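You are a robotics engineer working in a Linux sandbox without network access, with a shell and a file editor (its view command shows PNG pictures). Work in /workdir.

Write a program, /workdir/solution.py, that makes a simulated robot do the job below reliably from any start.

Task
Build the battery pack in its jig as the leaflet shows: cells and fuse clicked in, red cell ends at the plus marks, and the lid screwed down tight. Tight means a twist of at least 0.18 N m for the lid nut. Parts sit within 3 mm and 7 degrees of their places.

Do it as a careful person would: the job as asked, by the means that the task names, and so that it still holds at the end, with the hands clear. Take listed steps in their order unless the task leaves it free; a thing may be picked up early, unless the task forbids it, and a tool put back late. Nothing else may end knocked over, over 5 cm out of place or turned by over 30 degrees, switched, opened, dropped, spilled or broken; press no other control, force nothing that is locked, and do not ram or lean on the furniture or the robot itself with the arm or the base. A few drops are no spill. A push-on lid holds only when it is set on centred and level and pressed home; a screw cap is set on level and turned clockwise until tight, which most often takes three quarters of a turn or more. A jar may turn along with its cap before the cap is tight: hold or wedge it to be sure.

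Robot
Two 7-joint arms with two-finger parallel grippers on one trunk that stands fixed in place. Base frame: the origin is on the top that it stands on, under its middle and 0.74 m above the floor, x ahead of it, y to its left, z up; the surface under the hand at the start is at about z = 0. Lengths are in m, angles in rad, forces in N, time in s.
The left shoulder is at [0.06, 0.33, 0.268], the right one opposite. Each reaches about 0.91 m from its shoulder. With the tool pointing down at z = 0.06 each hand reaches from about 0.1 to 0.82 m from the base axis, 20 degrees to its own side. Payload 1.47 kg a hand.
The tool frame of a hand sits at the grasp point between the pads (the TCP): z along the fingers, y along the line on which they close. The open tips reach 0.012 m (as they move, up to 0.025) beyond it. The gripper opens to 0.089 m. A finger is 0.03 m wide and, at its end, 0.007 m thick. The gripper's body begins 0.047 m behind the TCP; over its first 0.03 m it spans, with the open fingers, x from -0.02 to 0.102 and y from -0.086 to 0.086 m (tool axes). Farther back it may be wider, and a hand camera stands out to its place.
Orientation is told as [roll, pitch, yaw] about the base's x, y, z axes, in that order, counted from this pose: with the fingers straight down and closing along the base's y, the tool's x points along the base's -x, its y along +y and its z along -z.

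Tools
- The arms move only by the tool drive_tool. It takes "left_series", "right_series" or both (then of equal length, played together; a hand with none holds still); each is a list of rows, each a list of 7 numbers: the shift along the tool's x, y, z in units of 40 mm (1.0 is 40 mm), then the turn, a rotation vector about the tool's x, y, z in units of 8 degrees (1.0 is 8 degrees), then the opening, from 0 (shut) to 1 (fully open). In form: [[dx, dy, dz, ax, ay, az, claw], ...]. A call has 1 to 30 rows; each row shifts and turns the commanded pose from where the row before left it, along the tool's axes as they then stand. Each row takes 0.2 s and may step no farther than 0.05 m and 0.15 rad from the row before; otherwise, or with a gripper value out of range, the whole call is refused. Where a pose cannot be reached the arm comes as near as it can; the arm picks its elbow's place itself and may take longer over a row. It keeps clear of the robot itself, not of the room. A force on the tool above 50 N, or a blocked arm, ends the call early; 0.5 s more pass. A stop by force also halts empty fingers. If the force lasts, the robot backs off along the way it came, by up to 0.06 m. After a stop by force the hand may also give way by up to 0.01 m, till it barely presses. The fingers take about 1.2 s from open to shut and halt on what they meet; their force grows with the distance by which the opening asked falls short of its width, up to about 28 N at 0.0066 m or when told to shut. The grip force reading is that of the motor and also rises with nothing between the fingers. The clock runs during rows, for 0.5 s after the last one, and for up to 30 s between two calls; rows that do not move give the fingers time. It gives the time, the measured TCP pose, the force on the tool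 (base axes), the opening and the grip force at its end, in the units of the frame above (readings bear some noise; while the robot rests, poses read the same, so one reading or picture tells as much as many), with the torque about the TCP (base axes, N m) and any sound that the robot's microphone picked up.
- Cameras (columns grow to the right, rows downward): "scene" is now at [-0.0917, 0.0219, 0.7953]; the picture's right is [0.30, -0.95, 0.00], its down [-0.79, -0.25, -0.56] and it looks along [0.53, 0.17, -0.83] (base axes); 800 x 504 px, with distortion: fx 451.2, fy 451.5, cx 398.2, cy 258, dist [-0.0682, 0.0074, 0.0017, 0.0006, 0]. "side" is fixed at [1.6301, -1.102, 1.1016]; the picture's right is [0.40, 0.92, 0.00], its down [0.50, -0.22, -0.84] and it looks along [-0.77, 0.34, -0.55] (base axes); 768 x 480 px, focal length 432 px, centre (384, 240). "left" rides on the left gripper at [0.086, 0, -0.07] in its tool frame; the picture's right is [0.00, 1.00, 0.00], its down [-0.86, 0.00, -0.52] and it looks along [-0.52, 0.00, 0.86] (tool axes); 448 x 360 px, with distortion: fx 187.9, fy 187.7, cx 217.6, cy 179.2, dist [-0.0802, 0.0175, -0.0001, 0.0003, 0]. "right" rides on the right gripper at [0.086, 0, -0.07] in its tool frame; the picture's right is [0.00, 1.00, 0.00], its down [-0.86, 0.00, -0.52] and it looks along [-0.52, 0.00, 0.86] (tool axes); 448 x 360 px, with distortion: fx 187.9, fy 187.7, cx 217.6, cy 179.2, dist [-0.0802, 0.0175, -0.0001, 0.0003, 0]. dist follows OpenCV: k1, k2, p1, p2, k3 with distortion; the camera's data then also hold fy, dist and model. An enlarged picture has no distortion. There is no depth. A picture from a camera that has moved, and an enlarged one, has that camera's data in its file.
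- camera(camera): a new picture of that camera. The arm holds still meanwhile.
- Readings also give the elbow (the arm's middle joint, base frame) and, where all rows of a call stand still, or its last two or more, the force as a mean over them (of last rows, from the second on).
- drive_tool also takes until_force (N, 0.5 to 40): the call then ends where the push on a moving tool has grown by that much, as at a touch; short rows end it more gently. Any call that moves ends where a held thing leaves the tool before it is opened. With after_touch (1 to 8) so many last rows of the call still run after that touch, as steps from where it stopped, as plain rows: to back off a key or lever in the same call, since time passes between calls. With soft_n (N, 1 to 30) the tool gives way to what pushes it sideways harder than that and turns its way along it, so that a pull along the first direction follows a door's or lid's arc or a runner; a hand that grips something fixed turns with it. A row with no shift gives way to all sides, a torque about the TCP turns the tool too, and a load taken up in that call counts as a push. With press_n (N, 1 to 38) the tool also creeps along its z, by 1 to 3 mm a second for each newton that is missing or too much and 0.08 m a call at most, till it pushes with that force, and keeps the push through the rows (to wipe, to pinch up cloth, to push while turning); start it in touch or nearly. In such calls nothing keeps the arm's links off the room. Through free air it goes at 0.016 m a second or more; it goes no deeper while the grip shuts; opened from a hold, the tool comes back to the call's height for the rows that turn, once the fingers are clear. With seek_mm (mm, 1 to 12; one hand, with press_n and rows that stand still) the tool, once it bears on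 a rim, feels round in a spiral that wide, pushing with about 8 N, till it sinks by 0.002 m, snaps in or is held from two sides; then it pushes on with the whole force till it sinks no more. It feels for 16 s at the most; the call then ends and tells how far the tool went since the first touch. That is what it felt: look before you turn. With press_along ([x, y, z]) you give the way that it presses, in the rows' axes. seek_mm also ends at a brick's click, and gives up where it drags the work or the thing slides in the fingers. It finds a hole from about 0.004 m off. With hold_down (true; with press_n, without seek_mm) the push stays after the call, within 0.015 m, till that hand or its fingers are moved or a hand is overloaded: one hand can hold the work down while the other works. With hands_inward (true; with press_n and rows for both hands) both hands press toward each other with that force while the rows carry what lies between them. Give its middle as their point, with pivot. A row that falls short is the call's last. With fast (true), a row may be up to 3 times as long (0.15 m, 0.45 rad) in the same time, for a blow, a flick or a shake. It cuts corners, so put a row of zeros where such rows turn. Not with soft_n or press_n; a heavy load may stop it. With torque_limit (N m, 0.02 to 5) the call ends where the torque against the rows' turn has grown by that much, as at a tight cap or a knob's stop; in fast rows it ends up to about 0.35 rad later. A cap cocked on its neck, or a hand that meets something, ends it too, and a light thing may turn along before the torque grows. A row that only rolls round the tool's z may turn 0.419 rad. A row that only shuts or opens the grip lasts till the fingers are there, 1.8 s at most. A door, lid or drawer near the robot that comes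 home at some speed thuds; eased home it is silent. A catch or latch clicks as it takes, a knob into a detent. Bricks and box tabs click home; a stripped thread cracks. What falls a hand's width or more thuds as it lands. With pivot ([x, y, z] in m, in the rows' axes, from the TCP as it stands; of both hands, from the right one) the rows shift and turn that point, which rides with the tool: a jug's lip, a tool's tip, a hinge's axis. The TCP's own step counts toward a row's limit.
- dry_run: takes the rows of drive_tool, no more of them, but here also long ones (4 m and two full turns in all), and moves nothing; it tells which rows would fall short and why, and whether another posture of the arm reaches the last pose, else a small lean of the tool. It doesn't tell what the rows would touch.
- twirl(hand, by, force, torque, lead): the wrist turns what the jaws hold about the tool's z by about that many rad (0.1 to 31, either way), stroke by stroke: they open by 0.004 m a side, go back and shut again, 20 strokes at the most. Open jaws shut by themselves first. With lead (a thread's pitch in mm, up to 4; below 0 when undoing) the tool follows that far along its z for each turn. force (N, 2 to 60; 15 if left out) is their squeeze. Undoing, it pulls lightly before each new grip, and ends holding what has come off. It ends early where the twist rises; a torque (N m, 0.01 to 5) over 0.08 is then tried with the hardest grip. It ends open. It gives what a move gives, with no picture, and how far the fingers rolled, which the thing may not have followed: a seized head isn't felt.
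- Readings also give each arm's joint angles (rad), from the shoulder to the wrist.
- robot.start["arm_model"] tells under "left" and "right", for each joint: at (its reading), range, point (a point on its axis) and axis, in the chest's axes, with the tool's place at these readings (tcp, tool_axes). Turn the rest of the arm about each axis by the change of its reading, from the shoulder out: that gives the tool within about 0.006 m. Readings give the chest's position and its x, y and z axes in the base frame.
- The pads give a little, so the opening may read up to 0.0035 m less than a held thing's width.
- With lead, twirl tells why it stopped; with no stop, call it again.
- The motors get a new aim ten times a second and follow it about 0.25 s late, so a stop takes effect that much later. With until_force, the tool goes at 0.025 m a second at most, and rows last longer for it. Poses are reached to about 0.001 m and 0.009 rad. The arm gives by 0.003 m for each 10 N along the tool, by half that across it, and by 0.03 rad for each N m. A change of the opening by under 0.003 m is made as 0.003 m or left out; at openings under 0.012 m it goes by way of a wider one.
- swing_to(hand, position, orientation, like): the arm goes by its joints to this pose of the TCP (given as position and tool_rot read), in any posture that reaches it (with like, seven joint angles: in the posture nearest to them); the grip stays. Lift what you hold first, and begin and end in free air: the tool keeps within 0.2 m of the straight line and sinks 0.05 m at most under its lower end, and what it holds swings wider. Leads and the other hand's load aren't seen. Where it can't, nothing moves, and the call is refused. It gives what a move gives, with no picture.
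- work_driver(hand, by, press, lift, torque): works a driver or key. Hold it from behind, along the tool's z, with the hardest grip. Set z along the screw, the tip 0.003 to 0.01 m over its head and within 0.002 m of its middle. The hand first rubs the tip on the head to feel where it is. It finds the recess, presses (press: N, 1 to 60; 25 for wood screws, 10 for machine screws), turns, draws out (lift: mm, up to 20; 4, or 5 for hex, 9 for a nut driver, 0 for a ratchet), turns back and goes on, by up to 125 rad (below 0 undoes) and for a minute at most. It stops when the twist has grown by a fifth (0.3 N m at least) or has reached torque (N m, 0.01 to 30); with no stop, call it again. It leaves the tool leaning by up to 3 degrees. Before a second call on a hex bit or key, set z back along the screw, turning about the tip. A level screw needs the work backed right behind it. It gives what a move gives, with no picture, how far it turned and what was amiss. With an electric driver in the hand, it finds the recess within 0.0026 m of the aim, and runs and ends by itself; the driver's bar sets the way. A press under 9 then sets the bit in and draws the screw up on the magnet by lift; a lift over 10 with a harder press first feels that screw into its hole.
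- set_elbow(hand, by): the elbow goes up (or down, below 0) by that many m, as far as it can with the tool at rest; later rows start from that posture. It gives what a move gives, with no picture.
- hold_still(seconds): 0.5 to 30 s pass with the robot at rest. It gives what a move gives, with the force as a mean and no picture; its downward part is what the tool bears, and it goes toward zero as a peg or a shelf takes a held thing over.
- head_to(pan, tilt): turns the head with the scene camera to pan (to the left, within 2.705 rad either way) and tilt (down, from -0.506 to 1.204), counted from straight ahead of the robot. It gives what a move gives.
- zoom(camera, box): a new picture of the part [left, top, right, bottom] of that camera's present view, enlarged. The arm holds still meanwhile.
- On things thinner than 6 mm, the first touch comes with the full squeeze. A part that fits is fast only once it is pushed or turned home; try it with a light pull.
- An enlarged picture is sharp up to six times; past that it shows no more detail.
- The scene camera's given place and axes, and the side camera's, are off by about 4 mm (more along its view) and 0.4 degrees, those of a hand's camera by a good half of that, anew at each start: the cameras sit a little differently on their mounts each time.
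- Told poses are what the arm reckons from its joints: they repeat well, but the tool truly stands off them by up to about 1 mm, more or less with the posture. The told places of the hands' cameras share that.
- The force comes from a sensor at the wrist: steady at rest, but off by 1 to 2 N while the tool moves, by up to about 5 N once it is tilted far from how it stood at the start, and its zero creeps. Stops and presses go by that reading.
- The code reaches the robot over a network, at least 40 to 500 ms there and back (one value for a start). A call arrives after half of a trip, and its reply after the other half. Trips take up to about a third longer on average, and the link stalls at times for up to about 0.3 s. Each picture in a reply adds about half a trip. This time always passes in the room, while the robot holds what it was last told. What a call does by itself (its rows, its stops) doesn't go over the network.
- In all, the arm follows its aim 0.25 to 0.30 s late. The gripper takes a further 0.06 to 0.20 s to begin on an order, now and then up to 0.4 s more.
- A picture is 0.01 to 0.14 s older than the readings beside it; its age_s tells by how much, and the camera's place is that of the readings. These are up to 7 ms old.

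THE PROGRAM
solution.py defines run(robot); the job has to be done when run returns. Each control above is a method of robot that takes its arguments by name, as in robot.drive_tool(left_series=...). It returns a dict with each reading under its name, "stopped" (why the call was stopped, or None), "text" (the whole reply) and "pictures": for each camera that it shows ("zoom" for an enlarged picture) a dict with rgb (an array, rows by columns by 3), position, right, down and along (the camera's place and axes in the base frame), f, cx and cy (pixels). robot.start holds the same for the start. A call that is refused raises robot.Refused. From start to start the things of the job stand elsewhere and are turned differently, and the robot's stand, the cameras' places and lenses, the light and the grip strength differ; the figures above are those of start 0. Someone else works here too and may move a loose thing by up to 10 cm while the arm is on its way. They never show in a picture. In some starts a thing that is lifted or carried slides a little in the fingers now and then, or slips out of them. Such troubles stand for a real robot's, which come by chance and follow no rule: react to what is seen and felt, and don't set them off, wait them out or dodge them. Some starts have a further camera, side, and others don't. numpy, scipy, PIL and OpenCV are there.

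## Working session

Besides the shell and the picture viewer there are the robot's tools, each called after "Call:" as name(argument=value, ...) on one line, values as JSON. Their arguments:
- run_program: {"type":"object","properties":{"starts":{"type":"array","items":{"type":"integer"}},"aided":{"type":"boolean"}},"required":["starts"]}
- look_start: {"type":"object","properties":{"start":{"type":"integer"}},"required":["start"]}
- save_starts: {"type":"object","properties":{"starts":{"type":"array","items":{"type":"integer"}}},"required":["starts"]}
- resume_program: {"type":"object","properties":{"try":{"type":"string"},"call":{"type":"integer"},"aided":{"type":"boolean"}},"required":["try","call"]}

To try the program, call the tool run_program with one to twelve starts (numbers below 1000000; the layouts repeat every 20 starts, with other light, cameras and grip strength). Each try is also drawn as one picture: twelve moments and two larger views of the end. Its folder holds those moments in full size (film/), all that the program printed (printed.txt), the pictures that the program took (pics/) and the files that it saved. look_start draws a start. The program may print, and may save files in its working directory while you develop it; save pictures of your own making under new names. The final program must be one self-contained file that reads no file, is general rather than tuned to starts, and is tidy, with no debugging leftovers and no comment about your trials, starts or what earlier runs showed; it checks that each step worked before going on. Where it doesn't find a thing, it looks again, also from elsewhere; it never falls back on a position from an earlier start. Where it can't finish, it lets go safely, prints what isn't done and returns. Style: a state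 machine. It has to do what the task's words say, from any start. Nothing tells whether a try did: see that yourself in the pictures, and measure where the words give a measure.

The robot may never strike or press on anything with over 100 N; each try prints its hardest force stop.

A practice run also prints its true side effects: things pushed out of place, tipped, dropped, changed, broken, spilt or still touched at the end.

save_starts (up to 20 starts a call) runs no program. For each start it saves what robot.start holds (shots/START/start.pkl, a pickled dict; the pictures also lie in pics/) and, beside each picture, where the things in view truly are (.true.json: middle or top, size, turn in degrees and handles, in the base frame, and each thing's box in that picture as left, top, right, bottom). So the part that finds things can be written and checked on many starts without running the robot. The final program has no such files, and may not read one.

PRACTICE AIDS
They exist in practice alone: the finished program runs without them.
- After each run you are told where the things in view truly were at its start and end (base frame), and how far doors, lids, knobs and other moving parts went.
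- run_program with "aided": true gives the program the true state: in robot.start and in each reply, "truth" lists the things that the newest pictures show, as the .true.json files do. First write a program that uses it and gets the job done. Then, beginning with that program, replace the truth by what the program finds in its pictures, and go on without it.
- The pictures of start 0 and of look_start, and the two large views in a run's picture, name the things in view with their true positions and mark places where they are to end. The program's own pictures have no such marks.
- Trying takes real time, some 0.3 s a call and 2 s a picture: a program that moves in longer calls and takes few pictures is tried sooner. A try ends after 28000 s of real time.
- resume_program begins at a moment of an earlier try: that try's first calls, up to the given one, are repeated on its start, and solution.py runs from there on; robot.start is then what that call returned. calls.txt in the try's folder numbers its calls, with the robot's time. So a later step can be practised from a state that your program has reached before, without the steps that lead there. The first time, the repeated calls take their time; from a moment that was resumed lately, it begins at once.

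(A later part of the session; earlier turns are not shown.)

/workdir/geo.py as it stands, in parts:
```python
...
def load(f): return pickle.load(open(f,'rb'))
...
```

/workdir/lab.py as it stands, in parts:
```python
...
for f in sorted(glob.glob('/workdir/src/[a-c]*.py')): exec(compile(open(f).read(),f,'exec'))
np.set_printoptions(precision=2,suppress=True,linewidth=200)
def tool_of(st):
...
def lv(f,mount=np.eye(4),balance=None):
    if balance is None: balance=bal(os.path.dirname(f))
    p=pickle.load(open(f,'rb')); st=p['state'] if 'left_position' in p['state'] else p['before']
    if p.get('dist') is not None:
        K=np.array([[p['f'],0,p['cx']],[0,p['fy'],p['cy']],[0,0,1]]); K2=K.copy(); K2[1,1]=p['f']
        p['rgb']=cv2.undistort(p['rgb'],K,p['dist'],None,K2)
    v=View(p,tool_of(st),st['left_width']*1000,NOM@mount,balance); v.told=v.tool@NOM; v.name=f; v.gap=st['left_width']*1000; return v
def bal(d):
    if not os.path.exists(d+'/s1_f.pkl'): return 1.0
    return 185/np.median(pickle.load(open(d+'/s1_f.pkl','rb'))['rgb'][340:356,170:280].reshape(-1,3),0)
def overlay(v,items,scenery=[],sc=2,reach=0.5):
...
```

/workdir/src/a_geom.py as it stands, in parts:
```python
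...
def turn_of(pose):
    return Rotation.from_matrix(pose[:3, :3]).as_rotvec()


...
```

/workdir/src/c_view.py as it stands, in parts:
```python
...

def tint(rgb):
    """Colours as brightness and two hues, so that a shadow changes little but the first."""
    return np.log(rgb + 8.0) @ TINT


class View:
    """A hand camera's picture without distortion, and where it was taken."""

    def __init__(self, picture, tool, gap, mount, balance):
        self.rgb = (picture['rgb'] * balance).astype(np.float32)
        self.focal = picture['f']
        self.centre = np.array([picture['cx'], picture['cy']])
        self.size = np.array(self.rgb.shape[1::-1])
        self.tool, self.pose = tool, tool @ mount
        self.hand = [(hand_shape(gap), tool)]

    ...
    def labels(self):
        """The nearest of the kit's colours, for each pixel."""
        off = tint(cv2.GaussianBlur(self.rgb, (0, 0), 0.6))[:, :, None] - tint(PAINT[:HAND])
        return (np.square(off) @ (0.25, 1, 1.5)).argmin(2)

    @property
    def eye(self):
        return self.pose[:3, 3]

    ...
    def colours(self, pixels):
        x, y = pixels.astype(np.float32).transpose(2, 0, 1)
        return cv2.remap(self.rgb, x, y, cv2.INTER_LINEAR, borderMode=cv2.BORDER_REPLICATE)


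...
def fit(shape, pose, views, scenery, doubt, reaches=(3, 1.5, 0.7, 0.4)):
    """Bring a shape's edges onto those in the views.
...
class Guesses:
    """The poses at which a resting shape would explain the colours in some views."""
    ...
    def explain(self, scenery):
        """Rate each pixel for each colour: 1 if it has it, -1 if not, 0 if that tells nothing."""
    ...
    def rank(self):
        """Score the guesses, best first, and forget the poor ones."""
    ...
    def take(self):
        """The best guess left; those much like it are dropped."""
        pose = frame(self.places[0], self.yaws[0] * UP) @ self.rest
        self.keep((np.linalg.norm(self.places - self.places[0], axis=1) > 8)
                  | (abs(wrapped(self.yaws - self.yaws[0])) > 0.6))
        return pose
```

View /workdir/tmp/m.png

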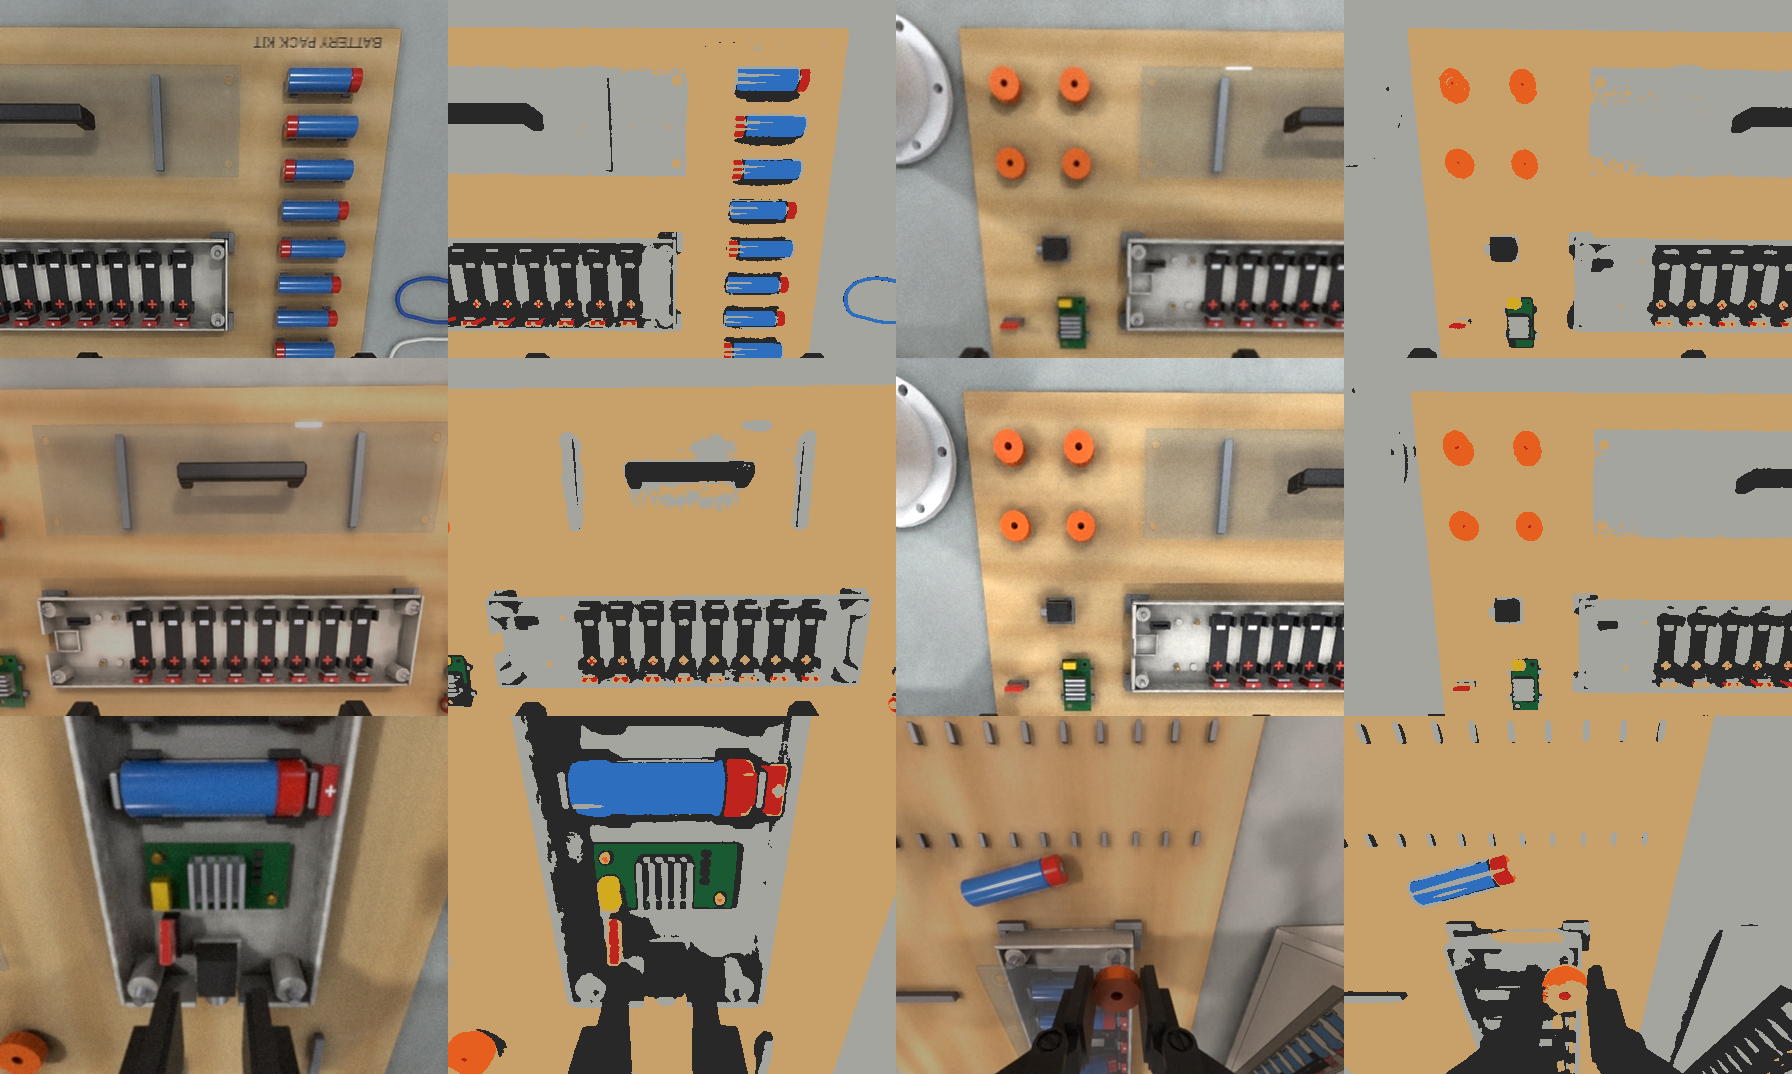

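```bash
cd /workdir && cat > t11.py <<'EOF'
from lab import *
for s in range(1,7):
    p=pickle.load(open(f'runs/016_start{s}/out/s1_f.pkl','rb'))['rgb'].astype(float)
    wood=np.median(p[112:130,120:340].reshape(-1,3),0)
    h=p[-20:,60:-60].reshape(-1,3); u=h[h.max(1)<250]
    print(s,len(u)/len(h),np.median(u,0),np.median(u,0)/np.median(u,0).mean(),np.median(h,0),np.percentile(h[:,1],10))
for s in range(20):
    p=cv2.imread(f'shots/{s}/pics/000_left.png')[:,:,::-1].astype(float)
    h=p[-20:,60:-60].reshape(-1,3); u=h[h.max(1)<250]
    print(s,round(len(u)/len(h),2),np.median(u,0),np.median(h,0),end=' | ')
EOF
python3 t11.py
```

```text
1 1.0 [167.5 167.  164. ] [1.01 1.01 0.99] [167.5 167.  164. ] 97.0
2 1.0 [185.5 161.  141. ] [1.14 0.99 0.87] [185.5 161.  141. ] 89.0
3 1.0 [142. 142. 145.] [0.99 0.99 1.01] [142. 142. 145.] 83.0
4 1.0 [190. 179. 165.] [1.07 1.01 0.93] [190. 179. 165.] 108.0
5 0.2339939024390244 [166. 149. 132.] [1.11 1.   0.89] [254. 249. 231.] 144.0
6 1.0 [119. 119. 123.] [0.99 0.99 1.02] [119. 119. 123.] 77.0
0 1.0 [215. 204. 187.] [215. 204. 187.] | 1 1.0 [167. 167. 166.] [167. 167. 166.] | 2 1.0 [227. 197. 173.] [227. 197. 173.] | 3 1.0 [135. 136. 142.] [135. 136. 142.] | 4 1.0 [161. 155. 145.] [161. 155. 145.] | 5 0.97 [232. 214. 197.] [232. 215. 198.] | 6 1.0 [153. 155. 161.] [153. 155. 161.] | 7 1.0 [161. 155. 144.] [161. 155. 144.] | 8 1.0 [179. 170. 165.] [179. 170. 165.] | 9 1.0 [158. 152. 150.] [158. 152. 150.] | 10 1.0 [159. 154. 143.] [159. 154. 143.] | 11 1.0 [139. 141. 137.] [139. 141. 137.] | 12 1.0 [152. 151. 145.] [152. 151. 145.] | 13 1.0 [181. 179. 173.] [181. 179. 173.] | 14 1.0 [172. 160. 152.] [172. 160. 152.] | 15 1.0 [159. 158. 154.] [159. 158. 154.] | 16 1.0 [151. 147. 136.] [151. 147. 136.] | 17 1.0 [176. 172. 153.] [176.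 172. 153.] | 18 1.0 [179.  182.5 180. ] [179.  182.5 180. ] | 19 1.0 [198. 187. 174.] [198. 187. 174.] | 
```

```bash
cd /workdir && python3 - <<'EOF'
s=open('src/c_view.py').read()
s=s.replace('''

def tint(rgb):''','''SHADES = [*enumerate(PAINT[:HAND]), (WOOD, (110, 80, 45)), (RED, (170, 80, 72)), (RED, (95, 28, 24)),
          (BLUE, (100, 140, 195)), (BLUE, (18, 42, 80)), (GREEN, (45, 80, 55)), (ORANGE, (130, 55, 22))]


def tint(rgb):''').replace('''        off = tint(cv2.GaussianBlur(self.rgb, (0, 0), 0.6))[:, :, None] - tint(PAINT[:HAND])
        return (np.square(off) @ (0.25, 1, 1.5)).argmin(2)
''','''        colours, shades = map(np.array, zip(*SHADES))
        off = tint(cv2.GaussianBlur(self.rgb, (0, 0), 0.6))[:, :, None] - tint(shades)
        return colours[(np.square(off) @ (0.25, 1, 2)).argmin(2)]
''').replace('''

class View:''','''

def white_balance(rgb):
    """Gains that make the gripper's housing, at a picture's foot, grey and the rest middling bright."""
    housing = rgb[-20:, 60:-60].reshape(-1, 3)
    peaks = housing.max(1)
    white = np.median(housing[peaks <= max(249, np.percentile(peaks, 5))], axis=0)
    return white[1] / white * 150 / np.median(rgb[30:200, 100:-100, 1])


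class View:''')
s+='''

def spot(shape, colour, views, scenery, levels, count=1, rests=(np.eye(4),)):
    """Find up to count things of a shape that the scenery does not account for."""
    guesses = [Guesses(shape, colour, rest, views, scenery, levels) for rest in rests]
    grain = np.mean([(view.eye[2] - levels[0]) / view.focal for view in views])
    reaches = (5, 3, 1.5, max(0.5, grain))
    found = []
    for _ in range(count + 6):
        best = max(guesses, key=lambda some: some.scores[:1].sum())
        if len(found) == count or not len(best.scores):
            break
        score = best.scores[0]
        guess = best.take()
        others = scenery + [(shape, pose) for pose in found]
        turns = abs(guess[2, :3]) * 0.2 + 0.001
        pose, share = fit(shape, guess, views, others, np.r_[5, 5, 5, turns], reaches)
        if share < 0.65:
            leaning, more = fit(shape, guess, views, others, (5, 5, 5, 0.2, 0.2, 0.2), (8, 5) + reaches)
            if more > share + 0.12:
                pose, share = leaning, more
        note(f'  spot {colour} score {score:.2f} share {share:.2f} at {pose[:3, 3].round(1)} {np.degrees(turn_of(pose)).round(0)}')
        if share > 0.3 and score + share > 0.75:
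            found.append(pose)
            for some in guesses:
                some.explain(others + [(shape, pose)])
                some.rank()
    return found
'''
open('src/c_view.py','w').write(s)
s=open('lab.py').read()
s=s.replace("return 185/np.median(pickle.load(open(d+'/s1_f.pkl','rb'))['rgb'][340:356,170:280].reshape(-1,3),0)","return white_balance(pickle.load(open(d+'/s1_f.pkl','rb'))['rgb'])").replace("np.set_printoptions","note=print\nnp.set_printoptions")
open('lab.py','w').write(s)
EOF
cat > t12.py <<'EOF'
from lab import *
for s in map(int,sys.argv[1:]):
    vs=[lv(f'runs/016_start{s}/out/s{k}_f.pkl') for k in range(3)]
    t=time.time(); c=spot(CASE,RED,vs,[],np.arange(-4,17,4.)); print('case',round(time.time()-t,1))
    sc=[(CASE,c[0])]
    for part,n in((CELL,8),(BOARD,1),(NUT,4),(LID,1),(MODULE,1),(FUSE,1)):
        t=time.time(); f=spot(part.shape,part.colour,vs,sc,c[0][2,3]+np.arange(-8,33,4.),n); sc+=[(part.shape,p) for p in f]; print(part.name,len(f),round(time.time()-t,1))
EOF
python3 t12.py 2 5
```

```text
  spot 4 score 0.73 share 0.45 at [472.5 152.6   8.5] [-0. -0. -0.]
case 7.3
  spot 3 score 0.83 share 0.55 at [742.7 114.   15.6] [ 0. -0. -1.]
  spot 3 score 0.83 share 0.65 at [743.2  76.1  14.8] [  -0.    0. -180.]
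  spot 3 score 0.81 share 0.61 at [744.6 300.   15.4] [   0.    0. -180.]
  spot 3 score 0.80 share 0.60 at [743.7 188.3  15.1] [ -0.  -0. 180.]
  spot 3 score 0.80 share 0.58 at [742.9 151.2  16. ] [ 0. -0. -1.]
  spot 3 score 0.74 share 0.57 at [743.7 226.   15.6] [-0.  0. -2.]
  spot 3 score 0.72 share 0.45 at [744.2 336.6  16.3] [-0.  0. -0.]
  spot 3 score 0.72 share 0.66 at [744.4 262.8  15.2] [  0.  -0. 179.]
cell 8 3.5
protection board 0 0.4
  spot 7 score 0.38 share 0.64 at [175.9 268.4   7.3] [ 0. -0.  2.]
  spot 7 score 0.29 share 0.62 at [237.7 268.5   6.5] [ 0. -0. 96.]
nut 2 0.7
  spot 2 score 0.47 share 0.47 at [407.6 -26.8  17.2] [-8. -5. 10.]
lid 1 2.6
  spot 2 score 0.79 share 0.55 at [216.5 192.1   9. ] [ 14. -10.  -2.]
output module 1 1.4
  spot 4 score 0.94 share 0.53 at [162.1 107.9   7.3] [  -0.   -0. -179.]
fuse 1 0.2
  spot 4 score 0.73 share 0.55 at [474.9 153.9   8.3] [0. 0. 0.]
case 6.4
  spot 3 score 0.81 share 0.55 at [744.6 154.7  15.2] [-0. -0.  1.]
  spot 3 score 0.80 share 0.52 at [744.6 117.8  15.5] [ 0. -0.  1.]
  spot 3 score 0.79 share 0.58 at [744.1 340.3  14.8] [ 0. -0.  1.]
  spot 3 score 0.77 share 0.58 at [744.  228.5  15.8] [ 0. -0.  2.]
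  spot 3 score 0.74 share 0.62 at [744.9  79.9  15.8] [  0.   0. 180.]
  spot 3 score 0.69 share 0.62 at [745.2 266.4  13.9] [   0.    0. -180.]
  spot 3 score 0.66 share 0.72 at [745.1 303.5  13.8] [   0.    0. -179.]
  spot 3 score 0.63 share 0.66 at [745.1 191.4  14.2] [  -0.    0. -180.]
cell 8 3.6
protection board 0 0.7
nut 0 0.1
  spot 2 score 0.64 share 0.53 at [483.1 304.7  10.6] [ 0. -0.  0.]
lid 1 1.8
  spot 2 score 0.75 share 0.52 at [216.1 191.    9.3] [11. -1. -2.]
output module 1 1.6
  spot 4 score 0.98 share 0.32 at [167.9 109.    0.6] [  0.  -0. 175.]
fuse 1 0.2
```

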